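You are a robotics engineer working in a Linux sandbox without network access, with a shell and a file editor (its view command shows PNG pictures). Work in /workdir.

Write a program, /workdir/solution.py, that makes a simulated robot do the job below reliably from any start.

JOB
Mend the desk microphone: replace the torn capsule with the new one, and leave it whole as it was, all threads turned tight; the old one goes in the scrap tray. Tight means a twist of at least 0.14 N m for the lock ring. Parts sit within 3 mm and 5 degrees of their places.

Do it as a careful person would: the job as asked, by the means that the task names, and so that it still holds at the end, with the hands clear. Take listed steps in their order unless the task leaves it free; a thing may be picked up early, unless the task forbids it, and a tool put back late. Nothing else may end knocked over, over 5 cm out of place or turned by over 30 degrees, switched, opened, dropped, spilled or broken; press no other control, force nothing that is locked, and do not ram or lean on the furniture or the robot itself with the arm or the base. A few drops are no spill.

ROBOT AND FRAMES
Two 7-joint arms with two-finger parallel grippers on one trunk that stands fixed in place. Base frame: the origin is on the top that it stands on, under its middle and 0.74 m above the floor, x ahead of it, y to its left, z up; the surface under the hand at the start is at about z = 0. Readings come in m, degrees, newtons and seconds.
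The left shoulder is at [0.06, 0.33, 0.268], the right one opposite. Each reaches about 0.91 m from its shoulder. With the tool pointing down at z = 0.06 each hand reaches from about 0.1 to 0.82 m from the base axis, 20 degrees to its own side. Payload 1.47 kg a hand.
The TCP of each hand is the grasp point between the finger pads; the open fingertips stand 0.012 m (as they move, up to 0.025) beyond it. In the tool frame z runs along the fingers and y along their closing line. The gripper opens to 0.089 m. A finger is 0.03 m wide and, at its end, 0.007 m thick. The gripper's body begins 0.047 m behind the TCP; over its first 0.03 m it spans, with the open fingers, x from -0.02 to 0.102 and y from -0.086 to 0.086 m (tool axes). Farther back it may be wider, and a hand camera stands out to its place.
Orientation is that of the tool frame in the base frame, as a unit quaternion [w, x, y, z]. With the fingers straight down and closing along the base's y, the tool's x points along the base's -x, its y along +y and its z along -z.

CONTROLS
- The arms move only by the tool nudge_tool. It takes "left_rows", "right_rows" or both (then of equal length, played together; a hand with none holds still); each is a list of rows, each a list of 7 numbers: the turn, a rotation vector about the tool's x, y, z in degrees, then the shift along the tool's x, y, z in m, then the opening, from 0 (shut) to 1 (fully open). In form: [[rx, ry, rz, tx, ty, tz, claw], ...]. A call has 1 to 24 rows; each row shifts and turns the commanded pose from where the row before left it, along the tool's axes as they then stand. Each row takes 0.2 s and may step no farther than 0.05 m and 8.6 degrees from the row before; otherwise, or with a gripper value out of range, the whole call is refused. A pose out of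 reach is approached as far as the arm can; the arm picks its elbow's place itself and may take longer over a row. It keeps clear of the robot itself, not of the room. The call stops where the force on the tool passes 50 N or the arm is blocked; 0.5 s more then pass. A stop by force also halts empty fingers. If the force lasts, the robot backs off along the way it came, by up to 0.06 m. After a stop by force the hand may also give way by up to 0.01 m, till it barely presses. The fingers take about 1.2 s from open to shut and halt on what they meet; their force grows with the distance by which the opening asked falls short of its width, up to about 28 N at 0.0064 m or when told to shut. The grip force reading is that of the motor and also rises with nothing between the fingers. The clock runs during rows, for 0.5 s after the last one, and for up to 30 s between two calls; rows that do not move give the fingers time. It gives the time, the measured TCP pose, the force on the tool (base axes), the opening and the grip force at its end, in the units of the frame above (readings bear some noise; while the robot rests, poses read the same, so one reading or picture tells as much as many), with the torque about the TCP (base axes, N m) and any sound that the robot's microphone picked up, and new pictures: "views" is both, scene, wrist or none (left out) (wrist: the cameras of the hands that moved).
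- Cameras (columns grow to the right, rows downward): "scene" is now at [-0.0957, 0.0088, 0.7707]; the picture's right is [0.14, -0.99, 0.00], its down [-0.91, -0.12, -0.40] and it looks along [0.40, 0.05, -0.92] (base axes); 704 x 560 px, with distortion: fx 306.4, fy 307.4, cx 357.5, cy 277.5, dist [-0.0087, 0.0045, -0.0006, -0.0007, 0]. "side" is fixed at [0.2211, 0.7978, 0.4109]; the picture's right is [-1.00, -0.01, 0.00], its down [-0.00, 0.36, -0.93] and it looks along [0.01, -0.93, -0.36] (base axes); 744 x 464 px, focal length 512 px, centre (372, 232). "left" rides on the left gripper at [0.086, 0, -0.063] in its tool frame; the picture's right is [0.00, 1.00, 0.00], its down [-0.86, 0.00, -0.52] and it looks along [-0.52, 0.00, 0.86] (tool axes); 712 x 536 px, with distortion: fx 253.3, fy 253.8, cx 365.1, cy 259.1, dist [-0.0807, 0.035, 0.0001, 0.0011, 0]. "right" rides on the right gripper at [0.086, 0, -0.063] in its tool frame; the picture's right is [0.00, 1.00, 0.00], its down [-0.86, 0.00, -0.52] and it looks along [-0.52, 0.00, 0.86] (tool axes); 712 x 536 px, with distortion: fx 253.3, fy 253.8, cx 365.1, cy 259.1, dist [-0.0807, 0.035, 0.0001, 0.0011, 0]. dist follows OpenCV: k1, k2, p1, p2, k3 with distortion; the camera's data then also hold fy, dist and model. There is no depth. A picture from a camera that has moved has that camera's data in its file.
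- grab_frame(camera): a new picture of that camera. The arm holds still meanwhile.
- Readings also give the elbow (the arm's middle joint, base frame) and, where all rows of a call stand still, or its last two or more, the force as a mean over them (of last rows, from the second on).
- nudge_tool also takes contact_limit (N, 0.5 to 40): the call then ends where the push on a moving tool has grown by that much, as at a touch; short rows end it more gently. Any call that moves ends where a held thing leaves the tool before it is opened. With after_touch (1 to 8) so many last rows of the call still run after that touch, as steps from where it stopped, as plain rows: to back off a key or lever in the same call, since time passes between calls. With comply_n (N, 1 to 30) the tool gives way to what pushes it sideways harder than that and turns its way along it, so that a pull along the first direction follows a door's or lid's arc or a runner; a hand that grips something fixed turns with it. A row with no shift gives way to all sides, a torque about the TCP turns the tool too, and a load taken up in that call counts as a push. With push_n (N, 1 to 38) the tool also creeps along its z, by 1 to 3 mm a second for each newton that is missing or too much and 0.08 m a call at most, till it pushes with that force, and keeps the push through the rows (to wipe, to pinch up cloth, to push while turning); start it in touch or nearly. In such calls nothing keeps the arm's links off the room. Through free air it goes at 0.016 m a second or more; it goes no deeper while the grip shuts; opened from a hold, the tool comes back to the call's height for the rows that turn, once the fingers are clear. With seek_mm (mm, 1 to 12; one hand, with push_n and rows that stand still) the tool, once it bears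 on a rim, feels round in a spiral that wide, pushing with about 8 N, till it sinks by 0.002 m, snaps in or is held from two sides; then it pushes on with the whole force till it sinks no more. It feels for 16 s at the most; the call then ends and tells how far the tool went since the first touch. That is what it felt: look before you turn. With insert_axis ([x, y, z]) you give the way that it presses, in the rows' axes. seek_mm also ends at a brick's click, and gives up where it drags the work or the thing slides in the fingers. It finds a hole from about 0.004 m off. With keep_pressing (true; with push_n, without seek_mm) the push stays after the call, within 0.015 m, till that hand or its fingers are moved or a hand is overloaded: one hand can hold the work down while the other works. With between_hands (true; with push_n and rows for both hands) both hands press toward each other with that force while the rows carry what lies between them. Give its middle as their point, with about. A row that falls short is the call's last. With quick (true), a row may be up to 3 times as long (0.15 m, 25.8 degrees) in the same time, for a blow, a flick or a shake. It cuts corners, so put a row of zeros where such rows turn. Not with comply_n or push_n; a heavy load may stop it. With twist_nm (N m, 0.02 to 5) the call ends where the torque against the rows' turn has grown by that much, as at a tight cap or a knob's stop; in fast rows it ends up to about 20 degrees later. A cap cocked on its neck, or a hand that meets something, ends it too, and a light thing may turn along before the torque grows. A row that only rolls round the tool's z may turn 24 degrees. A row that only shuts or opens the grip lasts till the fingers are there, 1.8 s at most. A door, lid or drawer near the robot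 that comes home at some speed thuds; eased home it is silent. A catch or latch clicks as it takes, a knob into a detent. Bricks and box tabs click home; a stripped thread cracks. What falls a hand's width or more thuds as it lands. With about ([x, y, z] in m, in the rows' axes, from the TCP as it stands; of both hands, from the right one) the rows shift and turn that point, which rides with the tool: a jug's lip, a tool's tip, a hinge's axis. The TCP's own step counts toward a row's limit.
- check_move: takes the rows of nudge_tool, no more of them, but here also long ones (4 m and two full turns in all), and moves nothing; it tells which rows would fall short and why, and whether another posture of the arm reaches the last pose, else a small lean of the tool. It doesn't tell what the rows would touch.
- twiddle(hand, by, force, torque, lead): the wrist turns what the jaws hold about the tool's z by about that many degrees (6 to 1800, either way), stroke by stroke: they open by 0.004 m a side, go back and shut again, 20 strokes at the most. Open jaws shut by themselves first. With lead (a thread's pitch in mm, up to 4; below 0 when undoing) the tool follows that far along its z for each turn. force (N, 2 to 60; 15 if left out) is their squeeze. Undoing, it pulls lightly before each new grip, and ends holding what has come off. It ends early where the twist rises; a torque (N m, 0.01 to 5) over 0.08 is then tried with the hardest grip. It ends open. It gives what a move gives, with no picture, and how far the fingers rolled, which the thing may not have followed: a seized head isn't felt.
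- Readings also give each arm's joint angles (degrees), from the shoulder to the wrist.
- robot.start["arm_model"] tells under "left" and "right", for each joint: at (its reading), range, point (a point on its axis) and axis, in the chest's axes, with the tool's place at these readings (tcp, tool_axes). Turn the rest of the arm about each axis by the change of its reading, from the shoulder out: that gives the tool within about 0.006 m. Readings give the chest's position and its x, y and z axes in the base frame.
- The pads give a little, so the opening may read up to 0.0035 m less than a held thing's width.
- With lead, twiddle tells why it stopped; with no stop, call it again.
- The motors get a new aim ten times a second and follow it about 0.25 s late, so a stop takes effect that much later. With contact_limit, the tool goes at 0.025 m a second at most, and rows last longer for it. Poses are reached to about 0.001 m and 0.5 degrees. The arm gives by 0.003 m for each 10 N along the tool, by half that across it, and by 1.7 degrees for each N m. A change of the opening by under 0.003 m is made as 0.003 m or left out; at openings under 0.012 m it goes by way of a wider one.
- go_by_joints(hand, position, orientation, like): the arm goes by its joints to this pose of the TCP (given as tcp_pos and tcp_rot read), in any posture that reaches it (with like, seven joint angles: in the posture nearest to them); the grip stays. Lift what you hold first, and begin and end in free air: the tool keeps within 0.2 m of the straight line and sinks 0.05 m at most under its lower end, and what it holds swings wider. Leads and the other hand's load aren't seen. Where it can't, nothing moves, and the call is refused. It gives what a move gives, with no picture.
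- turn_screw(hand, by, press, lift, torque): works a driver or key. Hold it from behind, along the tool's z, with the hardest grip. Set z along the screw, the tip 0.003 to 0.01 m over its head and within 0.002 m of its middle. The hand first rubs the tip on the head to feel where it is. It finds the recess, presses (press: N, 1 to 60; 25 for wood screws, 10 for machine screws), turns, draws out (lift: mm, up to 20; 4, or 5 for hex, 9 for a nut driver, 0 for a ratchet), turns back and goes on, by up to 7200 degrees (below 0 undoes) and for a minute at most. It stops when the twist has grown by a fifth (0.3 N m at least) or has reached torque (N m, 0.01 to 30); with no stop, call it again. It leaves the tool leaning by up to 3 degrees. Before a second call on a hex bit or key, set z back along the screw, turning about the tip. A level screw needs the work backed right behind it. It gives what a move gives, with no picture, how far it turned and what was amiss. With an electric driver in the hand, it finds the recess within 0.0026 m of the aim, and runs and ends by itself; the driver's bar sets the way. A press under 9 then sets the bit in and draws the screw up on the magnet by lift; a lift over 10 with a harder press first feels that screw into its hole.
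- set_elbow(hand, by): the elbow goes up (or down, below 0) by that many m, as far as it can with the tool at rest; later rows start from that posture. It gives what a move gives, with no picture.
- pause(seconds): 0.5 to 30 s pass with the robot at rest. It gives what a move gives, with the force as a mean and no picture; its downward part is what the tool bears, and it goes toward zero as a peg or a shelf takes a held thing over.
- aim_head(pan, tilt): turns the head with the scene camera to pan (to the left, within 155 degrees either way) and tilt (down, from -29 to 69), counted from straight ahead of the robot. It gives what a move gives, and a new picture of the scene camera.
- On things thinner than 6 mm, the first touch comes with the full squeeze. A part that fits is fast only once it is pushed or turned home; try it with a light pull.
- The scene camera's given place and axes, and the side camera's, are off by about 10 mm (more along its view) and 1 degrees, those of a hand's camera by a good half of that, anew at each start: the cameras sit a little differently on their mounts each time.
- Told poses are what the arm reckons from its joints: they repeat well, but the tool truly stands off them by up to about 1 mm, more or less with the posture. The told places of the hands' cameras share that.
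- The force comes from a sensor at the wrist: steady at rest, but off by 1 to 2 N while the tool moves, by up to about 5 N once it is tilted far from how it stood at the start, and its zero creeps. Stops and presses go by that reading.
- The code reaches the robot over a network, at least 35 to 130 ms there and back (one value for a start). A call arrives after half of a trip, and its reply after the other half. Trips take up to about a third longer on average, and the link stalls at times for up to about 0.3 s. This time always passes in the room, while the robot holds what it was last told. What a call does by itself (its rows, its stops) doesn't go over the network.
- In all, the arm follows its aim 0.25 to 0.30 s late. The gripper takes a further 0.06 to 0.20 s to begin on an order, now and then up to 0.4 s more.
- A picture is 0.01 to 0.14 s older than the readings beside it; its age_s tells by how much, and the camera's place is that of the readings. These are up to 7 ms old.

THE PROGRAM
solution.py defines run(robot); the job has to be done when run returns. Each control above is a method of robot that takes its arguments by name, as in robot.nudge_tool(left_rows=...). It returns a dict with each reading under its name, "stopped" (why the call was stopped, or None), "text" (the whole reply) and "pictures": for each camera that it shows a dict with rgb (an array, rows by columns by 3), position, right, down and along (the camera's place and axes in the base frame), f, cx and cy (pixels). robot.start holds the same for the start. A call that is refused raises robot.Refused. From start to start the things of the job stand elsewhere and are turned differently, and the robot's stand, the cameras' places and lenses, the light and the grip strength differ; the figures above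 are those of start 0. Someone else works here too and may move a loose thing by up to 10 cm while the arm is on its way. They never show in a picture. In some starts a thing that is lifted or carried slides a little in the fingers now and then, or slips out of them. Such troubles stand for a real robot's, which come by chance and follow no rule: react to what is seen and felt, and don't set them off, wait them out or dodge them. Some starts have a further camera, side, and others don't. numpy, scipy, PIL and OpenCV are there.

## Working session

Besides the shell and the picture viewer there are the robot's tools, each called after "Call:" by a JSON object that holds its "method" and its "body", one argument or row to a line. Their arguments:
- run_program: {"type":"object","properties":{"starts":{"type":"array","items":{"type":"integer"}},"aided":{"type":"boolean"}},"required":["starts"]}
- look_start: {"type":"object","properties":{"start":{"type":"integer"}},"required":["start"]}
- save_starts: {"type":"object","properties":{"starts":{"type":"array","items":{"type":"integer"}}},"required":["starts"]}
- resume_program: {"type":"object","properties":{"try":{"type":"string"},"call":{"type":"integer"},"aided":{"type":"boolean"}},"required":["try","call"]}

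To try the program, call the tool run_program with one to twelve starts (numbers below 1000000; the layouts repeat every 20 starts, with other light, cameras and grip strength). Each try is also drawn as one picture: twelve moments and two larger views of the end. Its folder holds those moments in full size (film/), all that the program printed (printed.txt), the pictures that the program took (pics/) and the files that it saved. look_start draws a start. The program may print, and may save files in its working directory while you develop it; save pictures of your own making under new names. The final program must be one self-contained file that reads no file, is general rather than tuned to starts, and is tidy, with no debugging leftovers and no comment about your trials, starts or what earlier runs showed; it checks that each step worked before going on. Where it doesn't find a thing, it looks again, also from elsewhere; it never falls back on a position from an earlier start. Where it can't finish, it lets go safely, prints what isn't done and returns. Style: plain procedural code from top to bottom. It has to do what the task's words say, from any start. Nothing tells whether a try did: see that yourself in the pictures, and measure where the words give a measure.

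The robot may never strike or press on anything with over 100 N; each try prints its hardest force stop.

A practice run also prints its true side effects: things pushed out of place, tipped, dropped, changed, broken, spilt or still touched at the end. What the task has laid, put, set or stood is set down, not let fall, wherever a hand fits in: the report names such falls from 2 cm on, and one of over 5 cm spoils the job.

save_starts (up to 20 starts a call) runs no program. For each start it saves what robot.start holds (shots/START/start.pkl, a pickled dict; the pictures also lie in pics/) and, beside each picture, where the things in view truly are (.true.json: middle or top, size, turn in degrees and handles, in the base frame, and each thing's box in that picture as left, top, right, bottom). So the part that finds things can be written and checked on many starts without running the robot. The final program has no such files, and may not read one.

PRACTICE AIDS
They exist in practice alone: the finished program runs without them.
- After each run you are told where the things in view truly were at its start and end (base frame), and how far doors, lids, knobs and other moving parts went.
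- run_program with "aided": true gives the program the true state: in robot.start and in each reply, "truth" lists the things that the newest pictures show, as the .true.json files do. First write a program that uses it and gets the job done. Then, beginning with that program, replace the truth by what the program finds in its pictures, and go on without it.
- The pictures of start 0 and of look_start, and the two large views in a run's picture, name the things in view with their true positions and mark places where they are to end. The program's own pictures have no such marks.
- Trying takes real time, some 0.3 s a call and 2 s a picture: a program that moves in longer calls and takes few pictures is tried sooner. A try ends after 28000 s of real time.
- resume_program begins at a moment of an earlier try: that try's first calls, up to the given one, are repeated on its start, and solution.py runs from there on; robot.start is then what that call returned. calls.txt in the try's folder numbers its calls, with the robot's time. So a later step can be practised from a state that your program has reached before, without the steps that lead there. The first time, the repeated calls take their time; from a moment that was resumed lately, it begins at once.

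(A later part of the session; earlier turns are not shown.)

```bash
cd /workdir && sed -n 1,420p main.py
```

```text
"""Mend the desk microphone: take it apart, scrap the torn capsule, fit the new one, close it again."""
from contextlib import suppress

import cv2
import numpy as np
from scipy.spatial.transform import Rotation

RING, GRILLE, SCREEN = 'lock ring', 'mesh grille', 'pop screen'
NEW, TORN = 'new capsule', 'torn capsule'
MIC, BLADE, TRAY, LEAFLET = 'microphone body', 'contact blade', 'scrap tray', 'microphone leaflet'

# Sizes in m. hold: the TCP over the part's foot in a grip from above. seat: the foot's height on the
# microphone. waist: where, from its middle toward its head, a part that lies on its side is taken.
PARTS = {
    RING: dict(width=0.057, height=0.016, hold=0.030, seat=0.077, waist=0),
    GRILLE: dict(width=0.044, height=0.066, hold=0.044, seat=0.086, waist=0),
    SCREEN: dict(width=0.037, height=0.050, hold=0.036, seat=0.092, waist=0),
    NEW: dict(width=0.028, height=0.038, hold=0.037, seat=0.098, waist=0.005),
    TORN: dict(width=0.028, height=0.038, hold=0.037, seat=0.098, waist=0.005),
}
CAPSULES = (NEW, TORN)
CAPSULE_THICKNESS = 0.012
TRAY_SIZE, TRAY_FLOOR = np.array([0.12, 0.09, 0.025]), 0.003
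PITCH = 0.001
THREAD_LENGTH = 0.003
TIGHT = 0.21                        # N m, half as much again as the job asks for
FULL_OPENING = 0.089
HOVER = 0.215                       # TCP height at which a held part clears the whole microphone
CLOSE = 0.175                       # TCP height for a close look at the capsule's seat
LEAN_TO_TAKE, LEAN_TO_STAND = -55, 35   # a quarter turn between them stands a lying part up
UP = np.array([0.0, 0.0, 1.0])
WORK_MIDDLE, WORK_REACH = np.array([0.28, 0, 0]), np.array([0.38, 0.55])    # where things are looked for
SIDE = {'right': 1, 'left': -1}
READY = np.array([25.0, -15, 0, 64, 0, 131, 0])     # joint angles: the hand high up, the table in plain view
IDLE = np.array([70.0, -10, 0, 45, 0, 70, 0])       # joint angles: out of the other arm's way

bot = {}        # the robot, its last readings, the hand at work and what that holds
things = {}     # what is on the table: name -> pos (z = 0), yaw and, for the parts, lying
stack = []      # the parts that are on the microphone, the innermost first


class Trouble(Exception):
    """A step did not work out."""


def lost(name, why):
    """The trouble that a thing is not where it was taken to be; it will be searched for."""
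    things[name]['lost'] = True
    return Trouble(why)


# ---------------------------------------------------------------- geometry

def heading(yaw):
    return np.array([np.cos(np.radians(yaw)), np.sin(np.radians(yaw)), 0.0])


def bearing(vector):
    return np.degrees(np.arctan2(vector[1], vector[0]))


def tool(yaw, lean=0):
    """Fingers down, the hand camera looking along yaw; a lean above 0 puts the camera underneath."""
    return Rotation.from_euler('ZY', [yaw, -lean], degrees=True).as_matrix() @ np.diag([-1.0, 1.0, -1.0])


def yaw_of(R):
    return bearing(np.cross(R[:, 1], UP))


def at_height(p, z):
    return np.array([p[0], p[1], z])


def fingertip(opening):
    """How far the fingertips stand beyond the TCP."""
    return np.sqrt(0.055 ** 2 - (opening / 2 - 0.009) ** 2) - 0.030


def other(hand):
    return 'left' if hand == 'right' else 'right'


def shoulder(hand):
    return at_height(bot['arms'][hand]['point'][0], 0)


def chain(hand, q):
    """Points on the joints' axes, those axes, and the tool's pose, for the joint angles q."""
    arm = bot['arms'][hand]
    turns = Rotation.from_rotvec(arm['axis'] * (q - arm['at'])[:, None], degrees=True).as_matrix()
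    R, shift, points, axes = np.eye(3), np.zeros(3), [], []
    for turn, axis, point in zip(turns, arm['axis'], arm['point']):
        points.append(R @ point + shift)
        axes.append(R @ axis)
        shift = shift + R @ (point - turn @ point)
        R = R @ turn
    return np.array(points), np.array(axes), R @ arm['tcp'] + shift, R @ arm['tool_axes'].T


def posture(hand, p, R, q=None):
    """Joint angles for a tool pose, near q or else with the elbow up; None if out of reach."""
    if q is None:
        way = bearing(p - shoulder(hand))
        roll = (way - yaw_of(R)) % 360 - 180
        q = np.array([SIDE[hand] * way, 0, 0, 120, 0, 60, SIDE[hand] * roll])
    low, high = bot['arms'][hand]['range'].T
    willing = np.array([1, 1, 0.03, 1, 1, 1, 1])
    for _ in range(20):
        points, axes, p_now, R_now = chain(hand, q)
        error = np.r_[p - p_now, 0.2 * Rotation.from_matrix(R @ R_now.T).as_rotvec()]
        if np.linalg.norm(error) < 0.0005:
            return q
        J = np.vstack([np.cross(axes, p_now - points).T, 0.2 * axes.T]) * willing
        step = willing * np.degrees(J.T @ np.linalg.solve(J @ J.T + 1e-4 * np.eye(6), error))
        q = np.clip(q + step / max(1, np.abs(step).max() / 30), low + 3, high - 3)
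    return None


# ---------------------------------------------------------------- what is in the way

def shoulder_posts(hand, turn):
    """An arm's column and the housing on its inner side, with the margin that the robot keeps from itself."""
    base = shoulder(hand)
    bulge = base + 0.07 * heading(SIDE[hand] * (turn + 90))
    return [(*base[:2], 0.08, 0, 0.35), (*bulge[:2], 0.07, 0.19, 0.37)]


def thing_posts(name):
    """A thing as upright cylinders: x, y, radius, bottom, top."""
    thing = things[name]
    pos = thing['pos']
    if name == MIC:
        return [(*pos[:2], 0.066, 0, 0.02), (*pos[:2], 0.029, 0, 0.152)]
    along, across = heading(thing['yaw']), heading(thing['yaw'] + 90)
    if name == TRAY:
        return [(*(pos + a * along + b * across)[:2], 0.028, 0, 0.025)
                for a in (-0.04, 0, 0.04) for b in (-0.025, 0.025)]
    if name == LEAFLET:
        return [(*(pos + a * along + b * across)[:2], 0.03, 0, min(0.27, 1.73 * b + 0.03))
                for a in np.linspace(-0.19, 0.19, 11) for b in (0.025, 0.06, 0.095, 0.13, 0.165)]
    part = PARTS[name]
    if thing['lying']:
        return [(*pos[:2], np.hypot(part['width'], part['height']) / 2, 0, part['width'])]
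    return [(*pos[:2], part['width'] / 2, 0, part['height'])]


def posts(hand, but=None):
    """All that a hand has to keep clear of: the mast, the resting arm and the things on the table."""
    found = [(0, 0, 0.04, 0, 0.12), (-0.025, 0, 0.035, 0, 0.2), (-0.05, 0, 0.035, 0, 0.35), (-0.09, 0, 0.05, 0, 0.9)]
    found += shoulder_posts(other(hand), IDLE[0])
    for name in things:
        if name != but:
            found += thing_posts(name)
    return found


def clearance(hand, q, obstacles, opening, load=False):
    """The least gap between the obstacles and the hand, the wrist and the forearm."""
    points, _, p, R = chain(hand, q)
    finger, knuckle = opening / 2 + 0.004, opening / 2 + 0.024
    balls = [(x, s * y, z, r) for s in (-1, 1) for x, y, z, r in (
        (0.007, finger, 0.006, 0.01), (-0.007, finger, 0.006, 0.01), (0, knuckle, -0.03, 0.018),
        (0, 0.025, -0.085, 0.038))]
    balls += [(0.08, 0, -0.07, 0.022), (0.05, 0, -0.11, 0.02), (0, 0, -0.14, 0.042), (0, 0, -0.19, 0.045),
              (0, 0, -0.25, 0.047)]
    if load:
        balls.append((0, 0, 0.018, 0.03))
    balls = np.array(balls)
    forearm = points[5] + np.outer([0, 0.25, 0.5], points[3] - points[5])
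    centres = np.vstack([p + balls[:, :3] @ R.T, forearm])
    radii = np.r_[balls[:, 3], 0.065, 0.055, 0.055]
    post = np.array(obstacles + shoulder_posts(hand, q[0]))
    aside = np.linalg.norm(centres[:, None, :2] - post[:, :2], axis=2) - post[:, 2]
    beyond = np.maximum(post[:, 3] - centres[:, 2:], centres[:, 2:] - post[:, 4])
    gap = np.hypot(np.maximum(aside, 0), np.maximum(beyond, 0)) + np.minimum(np.maximum(aside, beyond), 0)
    walls = np.minimum(0.66 - centres[:, 0], 0.62 - np.abs(centres[:, 1]))
    return (np.minimum(gap.min(axis=1), walls) - radii).min()


def ease(hand, p, R, top, but=None, opening=0.07):
    """How freely a hand comes straight down from top to a pose: up to 0.03, below 0 if it can't.

    A pose that the arm has failed to reach before counts as barely possible.
    """
    obstacles = posts(hand, but)
    low, high = bot['arms'][hand]['range'].T
    failed = any(who == hand and np.linalg.norm((p - p_bad)[:2]) < 0.02 and np.trace(R.T @ R_bad) > 2.9
                 for who, p_bad, R_bad in bot['failed'])
    q, worst = None, 0.002 if failed else 0.03
    for z in np.linspace(top, p[2], 3):
        q = posture(hand, at_height(p, z), R, q)
        if q is None:
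            return -1
        slack = min((q - low).min(), (high - q).min(), abs(q[5]) - 6, q[3] - 30)
        worst = min(worst, clearance(hand, q, obstacles, opening), 0.002 * (slack - 3))
        if worst < 0:
            break
    return worst


def easiest(options, rate, enough=0.018, least=0.0):
    """The first option that is rated enough, else the best that can be done at all, else None."""
    best, best_rating = None, least
    for option in options:
        rating = rate(option)
        if rating >= enough:
            return option
        if rating > best_rating:
            best, best_rating = option, rating
    return best


def yaws_for(hand, p, step=30):
    """Yaws of a hand over p, those first that leave its wrist the most play."""
    middle = bearing(p - shoulder(hand)) + 180
    return [middle + turn for turn in sorted(range(-150, 151, step), key=abs)]


def bare_spots(hand, near, but=None):
    """Places on the table with room around them, in the hand's good reach, the nearest first."""
    spots = np.array([(x, y, 0) for x in np.arange(0.08, 0.56, 0.03) for y in np.arange(-0.27, 0.28, 0.03)])
    post = np.array([post for post in posts(hand, but) + shoulder_posts(hand, 0) if post[3] < 0.1])
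    room = (np.linalg.norm(spots[:, None, :2] - post[:, :2], axis=2) - post[:, 2]).min(axis=1)
    reach = np.linalg.norm(spots - shoulder(hand), axis=1)
    room = np.minimum(room, np.linalg.norm(spots - shoulder(other(hand)), axis=1) - 0.15)
    cost = np.linalg.norm(spots - near, axis=1) + 10 * np.maximum(0, 0.07 - room) + np.maximum(0, 0.2 - spots[:, 0])
    return [spots[i] for i in np.argsort(cost) if room[i] > 0.045 and 0.26 < reach[i] < 0.62]


# ---------------------------------------------------------------- moving

def reading(name):
    return np.array(bot['reply'][bot['hand'] + '_' + name], float)


def pose():
    w, x, y, z = reading('tcp_rot')
    return reading('tcp_pos'), Rotation.from_quat([x, y, z, w]).as_matrix()


def act(control, **arguments):
    """Call a control, keep its readings, and notice when the held part is gone."""
    bot['reply'] = getattr(bot['robot'], control)(**arguments)
    bot['snapped'] |= 'snap' in bot['reply']['text'].partition('heard:')[2]
    held = bot['held']
    if held and reading('opening') < 0.004:
        bot['held'] = None
        things[held['name']] = dict(pos=at_height(pose()[0], 0), yaw=0, lying=False)
        raise lost(held['name'], 'the %s slipped out of the fingers' % held['name'])
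    return bot['reply']


def nudge(rows, **options):
    """Play rows (turn and shift) with the present grip; tells why they were stopped, if they were."""
    rows = [[*map(float, row), bot['claw'][bot['hand']]] for row in rows]
    for first in range(0, len(rows), 24):
        stopped = act('nudge_tool', **{bot['hand'] + '_rows': rows[first:first + 24]}, **options)['stopped']
        if stopped:
            return stopped
    return None


def stay(rows, **options):
    return nudge([[0] * 6] * rows, **options)


def held_up(p, R):
    """The trouble that the arm did not get to a pose; other poses will be preferred from now on."""
    bot['failed'].append((bot['hand'], p, R))
    return Trouble('the %s arm was held up on its way' % bot['hand'])


def move(p, R=None, step=0.04, **options):
    """Go straight to a pose. With a contact limit, tells whether a touch ended the move."""
    p0, R0 = pose()
    R = R0 if R is None else R
    turn = Rotation.from_matrix(R0.T @ R).as_rotvec(degrees=True)
    count = int(max(np.linalg.norm(p - p0) / step, np.linalg.norm(turn) / 8)) + 1
    turned = R0 @ Rotation.from_rotvec(np.outer(np.arange(count), turn) / count, degrees=True).as_matrix()
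    stopped = nudge([[*turn / count, *R_row.T @ (p - p0) / count] for R_row in turned], **options)
    if stopped and options:
        return True
    if stopped or np.linalg.norm(pose()[0] - p) > 0.006:
        raise held_up(p, R)
    return False


def rise(z):
    p = pose()[0]
    if p[2] < z - 0.005:
        move(at_height(p, z))


def roll(degrees, lead=0.0, step=20, **options):
    count = int(np.ceil(abs(degrees) / step))
    return nudge([[0, 0, degrees / count, 0, 0, lead * degrees / 360 / count]] * count, **options)


def jaws(opening, **options):
    """Open or shut the fingers; gives the opening that they come to."""
    bot['claw'][bot['hand']] = float(min(1.0, opening / FULL_OPENING))
    stay(1, **options)
    return float(reading('opening'))


def swing(q):
    """Go by the joints to the posture q. Tells whether the arm found a way."""
    p, R = chain(bot['hand'], q)[2:]
    x, y, z, w = Rotation.from_matrix(R).as_quat()
    try:
        act('go_by_joints', hand=bot['hand'], position=p.tolist(), orientation=[w, x, y, z], like=q.tolist())
    except bot['robot'].Refused:
        return False
    return np.linalg.norm(pose()[0] - p) < 0.01


def routes(hand, q, p, R, near):
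    """Ways from the posture q to a pose, as a height to rise to and the postures to pass; low ones first."""
    p0, R0 = chain(hand, q)[2:]
    goal = posture(hand, p, R, near)
    if goal is None:
        return
    for height in (0, 0.14, HOVER, 0.3):
        first = posture(hand, at_height(p0, max(p0[2], height)), R0, q)
        last = posture(hand, at_height(p, max(p[2], height)), R, goal)
        if first is None or last is None:
            continue
        yield height, [first, last]
        middle = (first + last) / 2
        p_mid, R_mid = chain(hand, middle)[2:]
        inward = heading(bearing(shoulder(hand) - p_mid))
        for shift in (0.05 * UP, 0.1 * inward, 0.1 * inward + 0.08 * UP, 0.2 * inward, -0.08 * inward):
            by_way = posture(hand, p_mid + shift, R_mid, middle)
            if by_way is not None:
                yield height, [first, by_way, last]


def travel(p, R, near=None):
    """Take the hand through free air to a pose, by a route that keeps clear of everything."""
    hand = bot['hand']
    obstacles, opening = posts(hand) + [(0, 0, 2, -1, 0)], float(reading('opening'))

    def gap(route):
        stops = route[1]
        return min(clearance(hand, a + (b - a) * part, obstacles, opening, bot['held'])
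                   for a, b in zip(stops, stops[1:]) for part in np.linspace(0, 1, 13))

    q = reading('joint angles')
    least = min(0, clearance(hand, q, obstacles, opening, bot['held'])) - 0.004
    route = easiest(routes(hand, q, p, R, near), gap, enough=0.014, least=least)
    if route is None:
        raise held_up(p, R)
    rise(route[0])
    if not all(swing(q) for q in route[1][1:]):
        raise held_up(p, R)
    if route[0] > p[2]:
        move(p, R)


def rest(hand, q=READY):
    """Raise an arm over its own shoulder."""
    bot['hand'] = hand
    if pose()[0][2] < 0.55:
        travel(*chain(hand, READY)[2:], READY)
    if np.abs(reading('joint angles') - q).max() > 10 and not swing(q):
        raise Trouble('the %s arm cannot be raised' % hand)


def use(hand):
    """Put a hand to work; the other one rests with its shoulder housing turned away from the table."""
    if bot['working'] != hand:
        rest(other(hand))
        rest(hand)
        rest(other(hand), IDLE)
    bot['hand'] = bot['working'] = hand
    if hand not in bot['mounts']:
        calibrate()


# ---------------------------------------------------------------- seeing

def cylinder(radius, bottom, top, count=40):
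    return np.array([radius * heading(yaw) + z * UP for yaw in np.arange(count) * 360 / count for z in (bottom, top)])


def box(x, y, z):
    return np.array([(a, b, c) for a in x for b in y for c in z])


def shapes():
    """Each thing, upright and along x, as convex solids with their looks; earlier solids hide later ones."""
    half = CAPSULE_THICKNESS / 2
    disc = cylinder(0.014, -half, half, 24)[:, [0, 2, 1]] + 0.024 * UP
    block = box((-0.01, 0.01), (-half, half), (0, 0.0105))
    sheet = np.vstack([box((-0.21, 0.21), (0,), (0,)), box((-0.21, 0.21), (0.153,), (0.265,))])
    return {MIC: [(None, cylinder(0.031, 0.02, 0.152, 12)), ('dark', cylinder(0.066, 0, 0.007, 90))],
            TRAY: [('red', box(*np.outer(TRAY_SIZE[:2] / 2, (-1, 1)), (0, TRAY_SIZE[2])))],
            LEAFLET: [('pale', sheet)],
            RING: [('dark', cylinder(0.0285, 0, 0.016))],
            GRILLE: [('mesh', cylinder(0.0215, 0.056, 0.062)), ('mesh', cylinder(0.022, 0, 0.058))],
            SCREEN: [('orange', cylinder(0.0185, 0.002, 0.05))],
            NEW: [('gold', disc), ('pale', block)],
            TORN: [('olive', disc), ('olive', block)],
            BLADE: [('gold', box((-0.005, 0.005), (-0.0015, 0.0015), (0, 0.008)))]}


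SHAPES = shapes()


def solids(name, thing):
    """The solids of a thing where it stands or lies."""
    turn = Rotation.from_euler('z', thing['yaw'] or 0, degrees=True).as_matrix()
    shift = thing['pos']
    if thing.get('lying'):
        turn = turn @ [[0, 0, 1], [1, 0, 0], [0, 1, 0]]
        shift = shift + turn @ [0, upright_width(name) / 2, -PARTS[name]['height'] / 2]
    return [(look, points @ turn.T + shift) for look, points in SHAPES[name]]
```

```bash
cd /workdir && sed -n 420,760p main.py
```

```text
def hand_solids():
    """The fingers and the body of the hand at work, and what it holds."""
    p, R = pose()
    gap = reading('opening') / 2 - 0.005
    parts = [box((-0.02, 0.02), (side * gap, side * (gap + 0.03)), (-0.04, 0.027)) for side in (-1, 1)]
    parts.append(box((-0.03, 0.03), (-0.1, 0.1), (-0.045, -0.015)))
    if bot['held']:
        parts.append(cylinder(PARTS[bot['held']['name']]['width'] / 2 + 0.005, 0, bot['held']['anchor'][2] + 0.005))
    return [p + part @ R.T for part in parts]


def robot_solids():
    """The mast and the arms' columns."""
    mast = [cylinder(0.045, 0, 0.05), box((-0.04, 0.035), (-0.022, 0.022), (0, 0.19))]
    return mast + [shoulder(hand) + cylinder(0.055, 0, 0.27) for hand in SIDE]


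def upper_arm_solids():
    joints = [chain(hand, np.array(bot['reply'][hand + '_joint angles']))[0] for hand in SIDE]
    return [np.vstack([points[i] + cylinder(0.06, -0.04, 0.04) for i in (1, 3)]) for points in joints]


def project(view, points):
    seen = (points - view['position']) @ view['axes'].T
    return seen[..., :2] / np.maximum(seen[..., 2:], 0.01) * view['f'] + view['centre']


def sample(image, pixels):
    pixels = np.atleast_3d(pixels.T).T.astype(np.float32)
    return cv2.remap(image, pixels[..., 0], pixels[..., 1], cv2.INTER_LINEAR).squeeze()


def outline(view, points):
    return cv2.convexHull(project(view, points).astype(np.float32))[:, 0]


def hide(shown, view, point_sets):
    """A copy of the map of what is in plain view, with these solids blanked."""
    shown = shown.copy()
    for points in point_sets:
        cv2.fillConvexPoly(shown, outline(view, points).round().astype(np.int32), 0)
    return shown


def table_grid(centre, reach, cell):
    x, y = (np.arange(middle - half, middle + half, cell) for middle, half in zip(centre, np.broadcast_to(reach, 2)))
    return np.stack(np.meshgrid(x, y, [0.0], indexing='ij'), axis=-1)[:, :, 0]


def ramp(value, low, high):
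    return np.clip((value - low) / (high - low), 0, 1)


def likenesses(rgb, table):
    """How much each pixel looks like each material. Colour ratios to the table's cancel shadows and casts."""
    tone = np.log(rgb + 8) - np.log(table + 8)
    light, red, yellow = tone.mean(axis=2), tone[..., 0] - tone[..., 1], tone[..., 1] - tone[..., 2]
    window = np.ones((9, 9), np.uint8)
    texture = cv2.morphologyEx(light, cv2.MORPH_CLOSE, window) - cv2.morphologyEx(light, cv2.MORPH_OPEN, window)
    pale = ramp(yellow, 0, -0.14)
    return dict(dark=ramp(rgb.sum(axis=2) / table.sum(), 1.3, 0) * ramp(red, 0.5, 0.25),
                pale=pale * ramp(light, -1.0, -0.5),
                mesh=np.sqrt(ramp(texture, 0.1, 0.6) * ramp(yellow, 0.08, -0.12)),
                red=ramp(red, 0.2, 0.7) * ramp(yellow, 0.35, 0.15),
                orange=ramp(red, 0.15, 0.6) * ramp(yellow, 0.05, 0.3),
                gold=ramp(yellow, 0.08, 0.6) * ramp(red, 0.6, 0.4),
                olive=ramp(light, -0.1, -0.9) * ramp(yellow, -0.12, 0.03) * ramp(red, 0.6, 0.3))


def remount(view, mount):
    """The view with its camera turned and shifted on its mount."""
    return dict(view, position=view['position'] + mount[3:] @ view['axes'],
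                axes=Rotation.from_rotvec(mount[:3]).as_matrix() @ view['axes'])


def take_view(camera):
    """A picture free of distortion: its camera, what is in plain view, and the likeness maps."""
    picture = bot['robot'].grab_frame(camera=camera)['pictures'][camera]
    view = dict(position=np.array(picture['position']), f=np.array([picture['f'], picture.get('fy', picture['f'])]),
                axes=np.array([picture[axis] for axis in ('right', 'down', 'along')]),
                centre=np.array([picture['cx'], picture['cy']]))
    view = remount(view, bot['mounts'].get(camera, np.zeros(6)))
    lens = np.vstack([np.c_[np.diag(view['f']), view['centre']], UP])
    rgb = cv2.undistort(picture['rgb'].astype(np.float32), lens, np.array(picture.get('dist', np.zeros(5))))
    shown = np.pad(np.ones(np.subtract(rgb.shape[:2], 8), np.float32), 4)
    view['shown'] = hide(shown, view, robot_solids() + (hand_solids() if camera in SIDE else upper_arm_solids()))
    rgb = cv2.GaussianBlur(rgb, (0, 0), 0.7)
    below = at_height(pose()[0], 0) if camera in SIDE else np.array([0.22, 0, 0])
    pixels = project(view, table_grid(below, 0.15, 0.006)).reshape(-1, 2)
    bare = sample(others_hidden(view, None), pixels) > 0.9
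    view.update(likenesses(rgb, np.median(sample(rgb, pixels)[bare], axis=0)))
    return view


def others_hidden(view, name):
    known = [solids(known, thing) for known, thing in things.items()
             if known != name and not thing.get('lost') and (name, known) != (TORN, TRAY)]
    return hide(view['shown'], view, [points for parts in known for _, points in parts])


def contrast(view, name, thing, band):
    """How much more a thing's outlines have its looks just inside them than just outside: sum and mean."""
    total = length = whole = 0
    in_front = []
    for look, points in solids(name, thing):
        corners = outline(view, points)
        sides = np.roll(corners, -1, axis=0) - corners
        lengths = np.linalg.norm(sides, axis=1) + 1e-6
        normals = sides[:, ::-1] * [1, -1] / lengths[:, None]
        if look:
            ends = np.cumsum(lengths)
            along = (np.arange(120) + 0.5) * ends[-1] / 120
            side = np.searchsorted(ends, along)
            on = corners[side] + sides[side] * (1 - (ends[side] - along) / lengths[side])[:, None]
            weight = np.full(120, ends[-1] / 120)
            for front_normals, front_offsets in in_front:
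                weight *= ramp((on @ front_normals.T - front_offsets).max(axis=1), 0, band)
            across = on + np.array([-1, -0.5, 0.5, 1])[:, None, None] * band * normals[side]
            whole += weight.sum()
            weight *= sample(view['shown'], across).min(axis=0)
            total += weight @ (np.array([0.5, 0.5, -0.5, -0.5]) @ sample(view[look], across))
            length += weight.sum()
        in_front.append((normals, (normals * corners).sum(axis=1)))
    return total, total / max(length, 0.6 * whole)


def refine(view, name, thing, step, finest, directions=((1, 0, 0), (0, 1, 0)), turning=True):
    """Shift and turn a thing, by ever smaller steps, until its outlines lie on the edges in the picture."""
    radius = np.abs(SHAPES[name][-1][1][:, :2]).max() + 0.005
    pixel = np.linalg.norm(thing['pos'] - view['position']) / view['f'][0]
    changes = [(sign * np.array(direction), 0) for direction in directions for sign in (-1, 1)]
    changes += [(0, np.degrees(sign / radius)) for sign in (-1, 1) if turning]
    while step > finest * pixel:
        band = max(1.5, 2 * step / pixel)
        best = contrast(view, name, thing, band)[0]
        for _ in range(10):
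            before = thing
            for shift, turn in changes:
                tried = dict(thing, pos=thing['pos'] + step * shift, yaw=thing['yaw'] + step * turn)
                score = contrast(view, name, tried, band)[0]
                if score > best:
                    thing, best = tried, score
            if thing is before:
                break
        step /= 2
    return thing


def likely_places(view, name, centre, reach):
    """The few places of the table where the picture, seen from above, has a patch of a thing's looks and size."""
    look, points = next(solid for solid in SHAPES[name] if solid[0])
    radius = np.ptp(points[:, :2], axis=0).mean() / 2
    height = points[:, 2].mean() if name in (LEAFLET, GRILLE) else points[:, 2].max() / 2
    cell = max(0.002, radius / 10)
    grid = table_grid(centre, reach + radius, cell)
    above = sample(view[look] * view['shown'], project(view, grid + height * UP))
    patch = cv2.GaussianBlur(above, (0, 0), 0.6 * radius / cell) - 0.7 * cv2.GaussianBlur(above, (0, 0), radius / cell)
    patch[np.any(np.abs(grid - WORK_MIDDLE)[..., :2] > WORK_REACH, axis=2)] = -1
    places = []
    for _ in range(4):
        place = grid[np.unravel_index(patch.argmax(), patch.shape)]
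        patch[np.linalg.norm(grid - place, axis=2) < 1.2 * radius] = -1
        places.append(place)
    return places, radius


def find(view, name, centre, reach):
    """The pose in which a thing best fits the picture within reach of a place, or None if it does not show."""
    view = dict(view, shown=others_hidden(view, name))
    places, radius = likely_places(view, name, centre, reach)
    round_upright = name in (MIC, RING, GRILLE, SCREEN)
    guesses = [dict(pos=place, yaw=yaw, lying=lying) for place in places for lying in (False, True)[:1 + (name in PARTS)]
               for yaw in ([0] if round_upright and not lying else range(0, 360, 30))]
    if name == LEAFLET:
        guesses = [dict(guess, pos=guess['pos'] - 0.077 * heading(guess['yaw'] + 90)) for guess in guesses]
    pixel = np.linalg.norm(places[0] - view['position']) / view['f'][0]

    def score(thing, band=max(2.0, 0.1 * radius / pixel)):
        return contrast(view, name, thing, band)

    def fit(thing, step, finest):
        return refine(view, name, thing, step, finest, turning=thing['lying'] or not round_upright)

    guesses.sort(key=lambda guess: -score(guess, 0.5 * radius / pixel)[0])
    best = max((fit(guess, 0.25 * radius, 0.4) for guess in guesses[:12]), key=score)
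    best = fit(best, 0.5 * pixel, 0.05)
    return dict(best, score=score(best)[1])


def survey(_):
    look_round()


# ---------------------------------------------------------------- taking and putting down

def fly_over(pos, height=HOVER, yaws=None):
    """Take the hand at work to where its camera has a good view of a place on the table."""
    hand = bot['hand']
    outward = heading(bearing(pos - shoulder(hand)))
    views = ((at_height(pos + aside * outward, height), tool(yaw))
             for aside in (0, -0.06, 0.06, -0.12, 0.12) for yaw in yaws or yaws_for(hand, pos))
    view = easiest(views, lambda view: ease(hand, *view, height), enough=0.012)
    if view is None:
        raise Trouble('the %s hand finds no place to look from' % hand)
    travel(*view)


def look_at(name):
    fly_over(things[name]['pos'])
    measure(name)


def has_moved(before, now):
    return np.linalg.norm(now['pos'] - before['pos']) > 0.015 or now.get('lying') != before.get('lying')


def upright_width(name):
    """What the fingers meet when they hold a part as it is fitted."""
    return CAPSULE_THICKNESS if name in CAPSULES else PARTS[name]['width']


def wide_enough(width):
    return max(width, PARTS[NEW]['width']) + 0.02


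def grip(name, thing, turn, lean=0):
    """How a hand, turned so far from a part on the table and leaning so, holds it: pose and width."""
    part, pos, crosswise = PARTS[name], thing['pos'], turn % 180 == 90
    if thing['lying']:
        width = part['height'] if crosswise else part['width']
        low = 0.0015 if lean else max(0.002, part['width'] / 2 - 0.014)
        pos = pos + (not crosswise) * part['waist'] * heading(thing['yaw'])
    else:
        width = part['width'] if crosswise else upright_width(name)
        low = part['hold'] - fingertip(width)
    R = tool(thing['yaw'] + turn, lean)
    return at_height(pos, low) - R @ [0.015 * np.sign(lean), 0, fingertip(width)], R, width


def ways_to_hold(hand, name, thing, purpose):
    """The turns and leans in which a part can be taken: to fit it, to stand it up, or just to shift it."""
    if purpose == 'stand up':
        return [(0, LEAN_TO_TAKE)] if thing['lying'] else []
    if thing['lying'] and purpose == 'fit':
        return []
    turns = [yaw - thing['yaw'] for yaw in yaws_for(hand, thing['pos'])]
    if thing['lying'] or name in CAPSULES:
        sides = (0, 180) if purpose == 'fit' else (0, 180, 90, 270)
        turns = sorted(sides, key=lambda turn: turn % 180 - np.cos(np.radians(turn - turns[0])))
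    return [(turn, lean) for lean in ((0,) if purpose == 'fit' else (0, -25, 25)) for turn in turns]


def rate_grip(hand, name, p, R, width):
    return ease(hand, p, R, HOVER, but=name, opening=wide_enough(width))


def best_way(hand, name, thing, purpose):
    """The easiest turn and lean in which a hand takes a part for this purpose, and how easy that is."""
    def rate(way):
        return rate_grip(hand, name, *grip(name, thing, *way))

    way = easiest(ways_to_hold(hand, name, thing, purpose), rate)
    return way, rate(way) if way else -1


def close_on(name, width):
    """Shut the fingers; tells whether they have met something of this width."""
    if abs(jaws(0) - width) < 0.003:
        return True
    jaws(wide_enough(width))
    return False


def note_held(name, anchor, width, lying=False, lean=0, twist=0):
    """Keep what is needed to put the part down: the point of it that will meet the table, and its turn."""
    p, R = pose()
    bot['held'] = dict(name=name, anchor=R.T @ (anchor - p), width=width, lying=lying, lean=lean, twist=twist)


def take_from_table(name, purpose):
    """Take a part by the easiest of its grips, after a close look that shows it still there."""
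    hand, part, before = bot['hand'], PARTS[name], things[name]
    way = best_way(hand, name, before, purpose)[0]
    if way is None:
        raise Trouble('the %s hand cannot get at the %s' % (hand, name))
    yaw, lean = before['yaw'] + way[0], way[1]
    jaws(wide_enough(grip(name, before, *way)[2]))
    top = part['width'] if before['lying'] else part['height']
    close_view = (at_height(before['pos'], top + 0.065), tool(yaw))
    if ease(hand, *close_view, HOVER, opening=reading('opening')) > 0.004:
        travel(*close_view)
        measure(name)
    else:
        look_at(name)
    thing = things[name]
    if has_moved(before, thing):
        raise Trouble('the %s is not where it was' % name)
    p, R, width = grip(name, thing, *way)
    if lean or np.linalg.norm((p - pose()[0])[:2]) > 0.02:
        travel(p + 0.07 * UP, R)
    move(p + min(0.03, top) * UP, R)
    if move(p, R, contact_limit=4) and pose()[0][2] > p[2] + 0.003:
        raise lost(name, 'the fingers met something over the %s' % name)
    if not close_on(name, width):
        raise lost(name, 'the fingers did not close on the %s' % name)
    if purpose == 'stand up':
        foot = at_height(thing['pos'], upright_width(name) / 2) - part['height'] / 2 * heading(thing['yaw'])
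        note_held(name, foot, width, lean=LEAN_TO_STAND, twist=90)
    else:
        note_held(name, thing['pos'], width, thing['lying'], lean, -way[0])
    del things[name]
    move(p + 0.05 * UP)


def put_down(p, R, lying, yaw):
    """Lower the held part until it bears at about this pose, let go and draw the hand up."""
    held = bot['held']
    travel(p + 0.06 * UP, R)
    move(p + 0.02 * UP, R)
    for limit in (2, 4):
        if move(p - 0.012 * UP, R, step=0.01, contact_limit=limit) and pose()[0][2] < p[2] + 0.003:
            break
    bot['held'] = None
    things[held['name']] = dict(pos=at_height(p + R @ held['anchor'], 0), yaw=yaw, lying=lying)
    jaws(held['width'] + 0.024)
    rise(PARTS[held['name']]['height'] + 0.065)


def set_aside(taker, purpose):
    """Put the held part on a bare place of the table from which the hand named can go on with it."""
    hand, held = bot['hand'], bot['held']

    def placing(spot, yaw):
        R = tool(yaw, held['lean'])
        return spot - R @ held['anchor'], R, dict(pos=spot, yaw=yaw + held['twist'], lying=held['lying'])

    def rate(option):
        rating = rate_grip(hand, held['name'], *option[:2], held['width'])
        return min(rating, best_way(taker, held['name'], option[2], purpose)[1]) if rating > 0.004 else rating - 1
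```

```bash
cd /workdir && sed -n 760,1125p main.py
```

```text
    spots = bare_spots(hand, at_height(pose()[0], 0))
    option = easiest((placing(spot, yaw) for spot in spots[:80] for yaw in yaws_for(hand, spot, 50)[:5]), rate)
    if option is None:
        raise Trouble('no room for the %s' % held['name'])
    put_down(*option[:2], held['lying'], option[2]['yaw'])


def set_aside_for_fitting():
    if bot['held']['lying']:
        set_aside(bot['hand'], 'stand up')
    else:
        set_aside(bot['fitter'], 'fit')


def make_ready(name):
    """See to it that a part stands where the fitting hand can take it from above."""
    for _ in range(4):
        if best_way(bot['fitter'], name, things[name], 'fit')[1] > 0.006:
            return
        plans = [(hand, purpose) for purpose in ('stand up', 'shift') for hand in (bot['hand'], other(bot['hand']))]
        plan = easiest(plans, lambda plan: best_way(plan[0], name, things[name], plan[1])[1], enough=0.01)
        if plan is None:
            break
        use(plan[0])
        take_from_table(name, plan[1])
        set_aside_for_fitting()
        look_at(name)
    raise Trouble('the %s cannot be brought to the hand' % name)


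# ---------------------------------------------------------------- work on the microphone

def rate_at_microphone(hand, name, yaw):
    p = at_height(things[MIC]['pos'], PARTS[name]['seat'] + PARTS[name]['hold'])
    return rate_grip(hand, MIC, p, tool(yaw), upright_width(name))


def free_turn(hand):
    """The first and the last yaw of the longest stroke that a hand can make around the microphone."""
    middle = yaws_for(hand, things[MIC]['pos'])[0]
    best = run = []
    for yaw in middle + np.arange(-150, 151, 10):
        run = run + [yaw] if rate_at_microphone(hand, RING, yaw) > 0.001 else []
        best = max(best, run, key=len)
    return (best[0], best[-1]) if best else (middle, middle)


def choose_fitter():
    """The hand with the most room around the microphone; the right one if that has enough."""
    strokes = {hand: np.ptp(free_turn(hand)) for hand in SIDE}
    bot['fitter'] = 'right' if strokes['right'] >= min(200, strokes['left']) else 'left'
    if strokes[bot['fitter']] < 25:
        raise Trouble('no hand has room to work on the microphone')
    use(bot['fitter'])


def hover_over_microphone(name):
    """Bring the hand over the microphone, turned as this part needs it, and measure the microphone anew."""
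    hand, before = bot['hand'], things[MIC]
    low, high = free_turn(hand)
    yaw = (low + high) / 2
    if name in CAPSULES and before['yaw'] is not None:
        yaws = sorted((before['yaw'], before['yaw'] + 180), key=lambda option: -np.cos(np.radians(option - yaw)))
        yaw = easiest(yaws, lambda option: rate_at_microphone(hand, name, option))
    if yaw is None or low == high:
        raise Trouble('the %s hand has no room at the microphone' % hand)
    travel(at_height(before['pos'], HOVER), tool(yaw))
    measure(MIC)
    if has_moved(before, things[MIC]):
        things[MIC]['yaw'] = None
        raise Trouble('the microphone is not where it was')
    if name in CAPSULES:
        move(at_height(things[MIC]['pos'], CLOSE), tool(yaw))
        measure_blade()
        turn = (things[MIC]['yaw'] - yaw + 90) % 180 - 90
        if abs(turn) > 15:
            return hover_over_microphone(name)
        yaw += turn
    return tool(yaw)


def reach_for(name):
    """Bring the open fingers around a part that is on the microphone."""
    part = PARTS[name]
    jaws(wide_enough(part['width']))
    R = hover_over_microphone(name)
    p = at_height(things[MIC]['pos'], part['seat'] + part['hold'])
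    move(at_height(p, CLOSE), R)
    if move(p, R, contact_limit=4) and pose()[0][2] > p[2] + 0.012:
        raise Trouble('the fingers met something over the %s' % name)


def close_on_microphone(name):
    if not close_on(name, upright_width(name)):
        raise Trouble('the fingers did not close on the %s' % name)


def holds_fast():
    """Pull lightly at what is gripped."""
    return bool(nudge([[0, 0, 0, 0, 0, -0.0005]] * 10, contact_limit=2.5))


def grip_ring(yaw):
    """Open the fingers, turn the hand to this yaw around the ring, and grip it again."""
    jaws(wide_enough(PARTS[RING]['width']))
    middle = yaws_for(bot['hand'], things[MIC]['pos'])[0]
    now = middle + (yaw_of(pose()[1]) - middle + 180) % 360 - 180
    if abs(now - yaw) > 1:
        roll(now - yaw)
    move(at_height(things[MIC]['pos'], PARTS[RING]['seat'] + PARTS[RING]['hold'] + THREAD_LENGTH / 2), tool(yaw))
    close_on_microphone(RING)


def unscrew():
    """Undo the ring stroke by stroke. The strokes are cut so that it comes free in the middle of one."""
    low, high = free_turn(bot['hand'])
    whole = 360 * THREAD_LENGTH / PITCH
    count = np.ceil(whole / (high - low) - 0.5) + 0.5
    for _ in range(int(2 * count)):
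        grip_ring(low)
        roll(-whole / count, PITCH)
        if not holds_fast():
            return
    raise Trouble('the lock ring does not come off')


def pull_capsule():
    """Pull with less than the microphone weighs. The grip has brought the blade in line with the hand."""
    things[MIC]['yaw'] = yaw_of(pose()[1])
    if nudge([[0, 0, 0, 0, 0, -0.001]] * 20, contact_limit=21):
        raise Trouble('the capsule does not come off')


def take_off(name):
    """Take a part off the microphone and lift it clear."""
    reach_for(name)
    if name == RING:
        unscrew()
    else:
        close_on_microphone(name)
    if name in CAPSULES:
        pull_capsule()
    note_held(name, pose()[0] - PARTS[name]['hold'] * UP, upright_width(name))
    stack.remove(name)
    if move(at_height(pose()[0], HOVER), contact_limit=10):
        raise Trouble('the %s is caught on the microphone' % name)


def feel_way_in(seated):
    """While the TCP is over this height, feel round for the way down, for as long as that gains depth."""
    for _ in range(4):
        height = pose()[0][2]
        if height < seated + 0.002:
            return
        stay(3, push_n=7, seek_mm=4)
        if pose()[0][2] > height - 0.0015:
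            stay(4, push_n=1, comply_n=1)
            return


def press_home():
    """Push the capsule onto its blade, harder each time, until it snaps in; then try it with a pull."""
    for force in (12, 20, 28, 34, 38):
        if bot['snapped']:
            break
        stay(12, push_n=force, comply_n=2)
    stay(8, push_n=1, comply_n=1)
    if not holds_fast():
        raise Trouble('the new capsule has not gone home')


def put_on(name):
    """Lower the held part onto its seat and let go. It may hang a little lower in the fingers than it was taken."""
    R = hover_over_microphone(name)
    seat = PARTS[name]['seat'] + {RING: THREAD_LENGTH, NEW: 0.002}.get(name, 0)
    p = at_height(things[MIC]['pos'], seat) - R @ bot['held']['anchor']
    bot['snapped'] = False
    move(at_height(p, pose()[0][2] - 0.005), R)
    move(p - 0.008 * UP, R, contact_limit=2)
    feel_way_in(p[2])
    if pose()[0][2] > p[2] + (0.004 if name == NEW else 0.012):
        raise Trouble('the %s does not go onto its seat' % name)
    if name == NEW:
        press_home()
    bot['held'] = None
    stack.append(name)
    jaws(wide_enough(PARTS[name]['width']))


def is_seated(name):
    """Feel with the shut fingertips whether the part's top is at its proper height."""
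    top = PARTS[name]['seat'] + PARTS[name]['height'] + fingertip(0)
    move(at_height(things[MIC]['pos'], top + 0.02))
    jaws(0)
    move(at_height(things[MIC]['pos'], top - 0.006), step=0.003, contact_limit=2)
    return abs(pose()[0][2] - top) < 0.0025


def tighten():
    """Run the ring down its thread, then draw it up in small steps until the twist is right."""
    low, high = free_turn(bot['hand'])
    caught = False
    for _ in range(int(720 * THREAD_LENGTH / PITCH / (high - low)) + 1):
        grip_ring(high)
        if roll(high - low, PITCH, step=12, twist_nm=0.12):
            break
        caught = caught or holds_fast()
        if not caught:
            feel_way_in(0)
    grip_ring(high)
    for _ in range(20):
        roll(2)
        if reading('wrist_torque')[2] >= TIGHT:
            jaws(wide_enough(PARTS[RING]['width']))
            return
    raise Trouble('the lock ring does not get tight')


# ---------------------------------------------------------------- the steps of the job

def prepare(name):
    choose_fitter()
    make_ready(name)


def remove(name):
    if name in stack:
        choose_fitter()
        take_off(name)
    if bot['held'] and name != TORN:
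        set_aside_for_fitting()


def tray_pose(hand, anchor, lean=0):
    """The easiest pose that sets a held part on the tray's floor, as it stood if possible."""
    pos = at_height(things[TRAY]['pos'], TRAY_FLOOR)
    poses = ((pos - tool(yaw, lean + more) @ anchor, tool(yaw, lean + more))
             for more in (0, -20, 20, -35, 35) for yaw in yaws_for(hand, pos))
    return easiest(poses, lambda option: ease(hand, *option, 0.12, but=TRAY, opening=0.04), enough=0.012)


def in_tray(name):
    if name not in things:
        return False
    return bool((np.abs(tool(things[TRAY]['yaw']).T @ (things[name]['pos'] - things[TRAY]['pos']))[:2]
                 < TRAY_SIZE[:2] / 2).all())


def scrap(name):
    """Carry a part to the tray, by way of the table if only the other hand gets there, and see it lie inside."""
    if name in stack:
        remove(name)
    if in_tray(name):
        return
    if not bot['held']:
        takers = [hand for hand in SIDE if tray_pose(hand, [0, 0, PARTS[name]['hold']])]
        taker = easiest(takers + list(SIDE), lambda hand: best_way(hand, name, things[name], 'shift')[1], 0.004)
        use(taker or bot['hand'])
        take_from_table(name, 'shift')
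    hand, held = bot['hand'], bot['held']
    for _ in range(2):
        before = things[TRAY]
        if tray_pose(hand, held['anchor'], held['lean']):
            look_at(TRAY)
        if not has_moved(before, things[TRAY]):
            break
    target = tray_pose(hand, held['anchor'], held['lean'])
    if target is None:
        set_aside(other(hand), 'shift')
        raise Trouble('the tray is out of reach of the %s hand' % hand)
    put_down(*target, held['lying'], yaw_of(target[1]) + held['twist'])
    look_at(TRAY)
    measure(name)
    if not in_tray(name):
        raise Trouble('the %s is not in the tray' % name)


def fit(name):
    """Put a part on the microphone and make sure that it sits as it should."""
    if name == NEW and name in stack:
        take_off(name)
        set_aside_for_fitting()
    if name not in stack:
        make_ready(name)
        choose_fitter()
        take_from_table(name, 'fit')
        put_on(name)
    elif name == RING:
        reach_for(name)
    else:
        hover_over_microphone(name)
    if name == RING:
        tighten()
    elif not is_seated(name):
        take_off(name)
        raise Trouble('the %s did not sit right' % name)
    rise(HOVER)


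STEPS = [(survey, None, 'find the things on the table'),
         (prepare, NEW, 'stand the new capsule up'),
         (remove, RING, 'unscrew the lock ring'),
         (remove, GRILLE, 'take off the grille'),
         (remove, SCREEN, 'take off the pop screen'),
         (remove, TORN, 'pull off the torn capsule'),
         (scrap, TORN, 'put the torn capsule in the scrap tray'),
         (fit, NEW, 'fit the new capsule'),
         (fit, SCREEN, 'put the pop screen back'),
         (fit, GRILLE, 'put the grille back'),
         (fit, RING, 'screw the lock ring tight')]


def draw_back():
    """Lift the hand clear, and put down what it holds."""
    if not bot['held']:
        jaws(float(reading('opening')) + 0.02)
    with suppress(Trouble):
        rise(HOVER)
    if bot['held']:
        set_aside(bot['hand'], 'shift')


def attempt(step, name, words):
    """Do a step; after a trouble, draw back, search for what is lost and try again."""
    for tries in range(7):
        try:
            if tries:
                draw_back()
            if tries > 1:
                rest(bot['hand'])
            for missing in [missing for missing, thing in things.items() if thing.get('lost')]:
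                search(missing)
            step(name)
            return True
        except Trouble as trouble:
            print('Could not %s yet: %s.' % (words, trouble))
    return False


def begin(robot):
    """Read the arms' geometry and take both hands up, out of the head camera's view."""
    start = robot.start
    bot.update(robot=robot, reply=start, arms={}, mounts={}, claw=dict.fromkeys(SIDE, 1.0), working=None, held=None,
               snapped=False, failed=[])
    things.clear()
    stack[:] = [TORN, SCREEN, GRILLE, RING]
    for hand in SIDE:
        arm = bot['arms'][hand] = {key: np.array(value, float) for key, value in start['arm_model'][hand].items()}
        arm['point'] += start['chest position']
        arm['tcp'] += start['chest position']
    for hand in sorted(SIDE, key=lambda hand: -SIDE[hand] * start[hand + '_tcp_pos'][1]):
        bot['hand'] = hand
        rise(0.42)
        swing(READY)


def run(robot):
    begin(robot)
    for number, (step, name, words) in enumerate(STEPS):
        if not attempt(step, name, words):
            print('Not done: %s.' % '; '.join(words for _, _, words in STEPS[number:]))
            break
    else:
        print('The microphone is mended.')
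    attempt(lambda _: (draw_back(), rest(bot['hand'])), None, 'take the hand clear')
```

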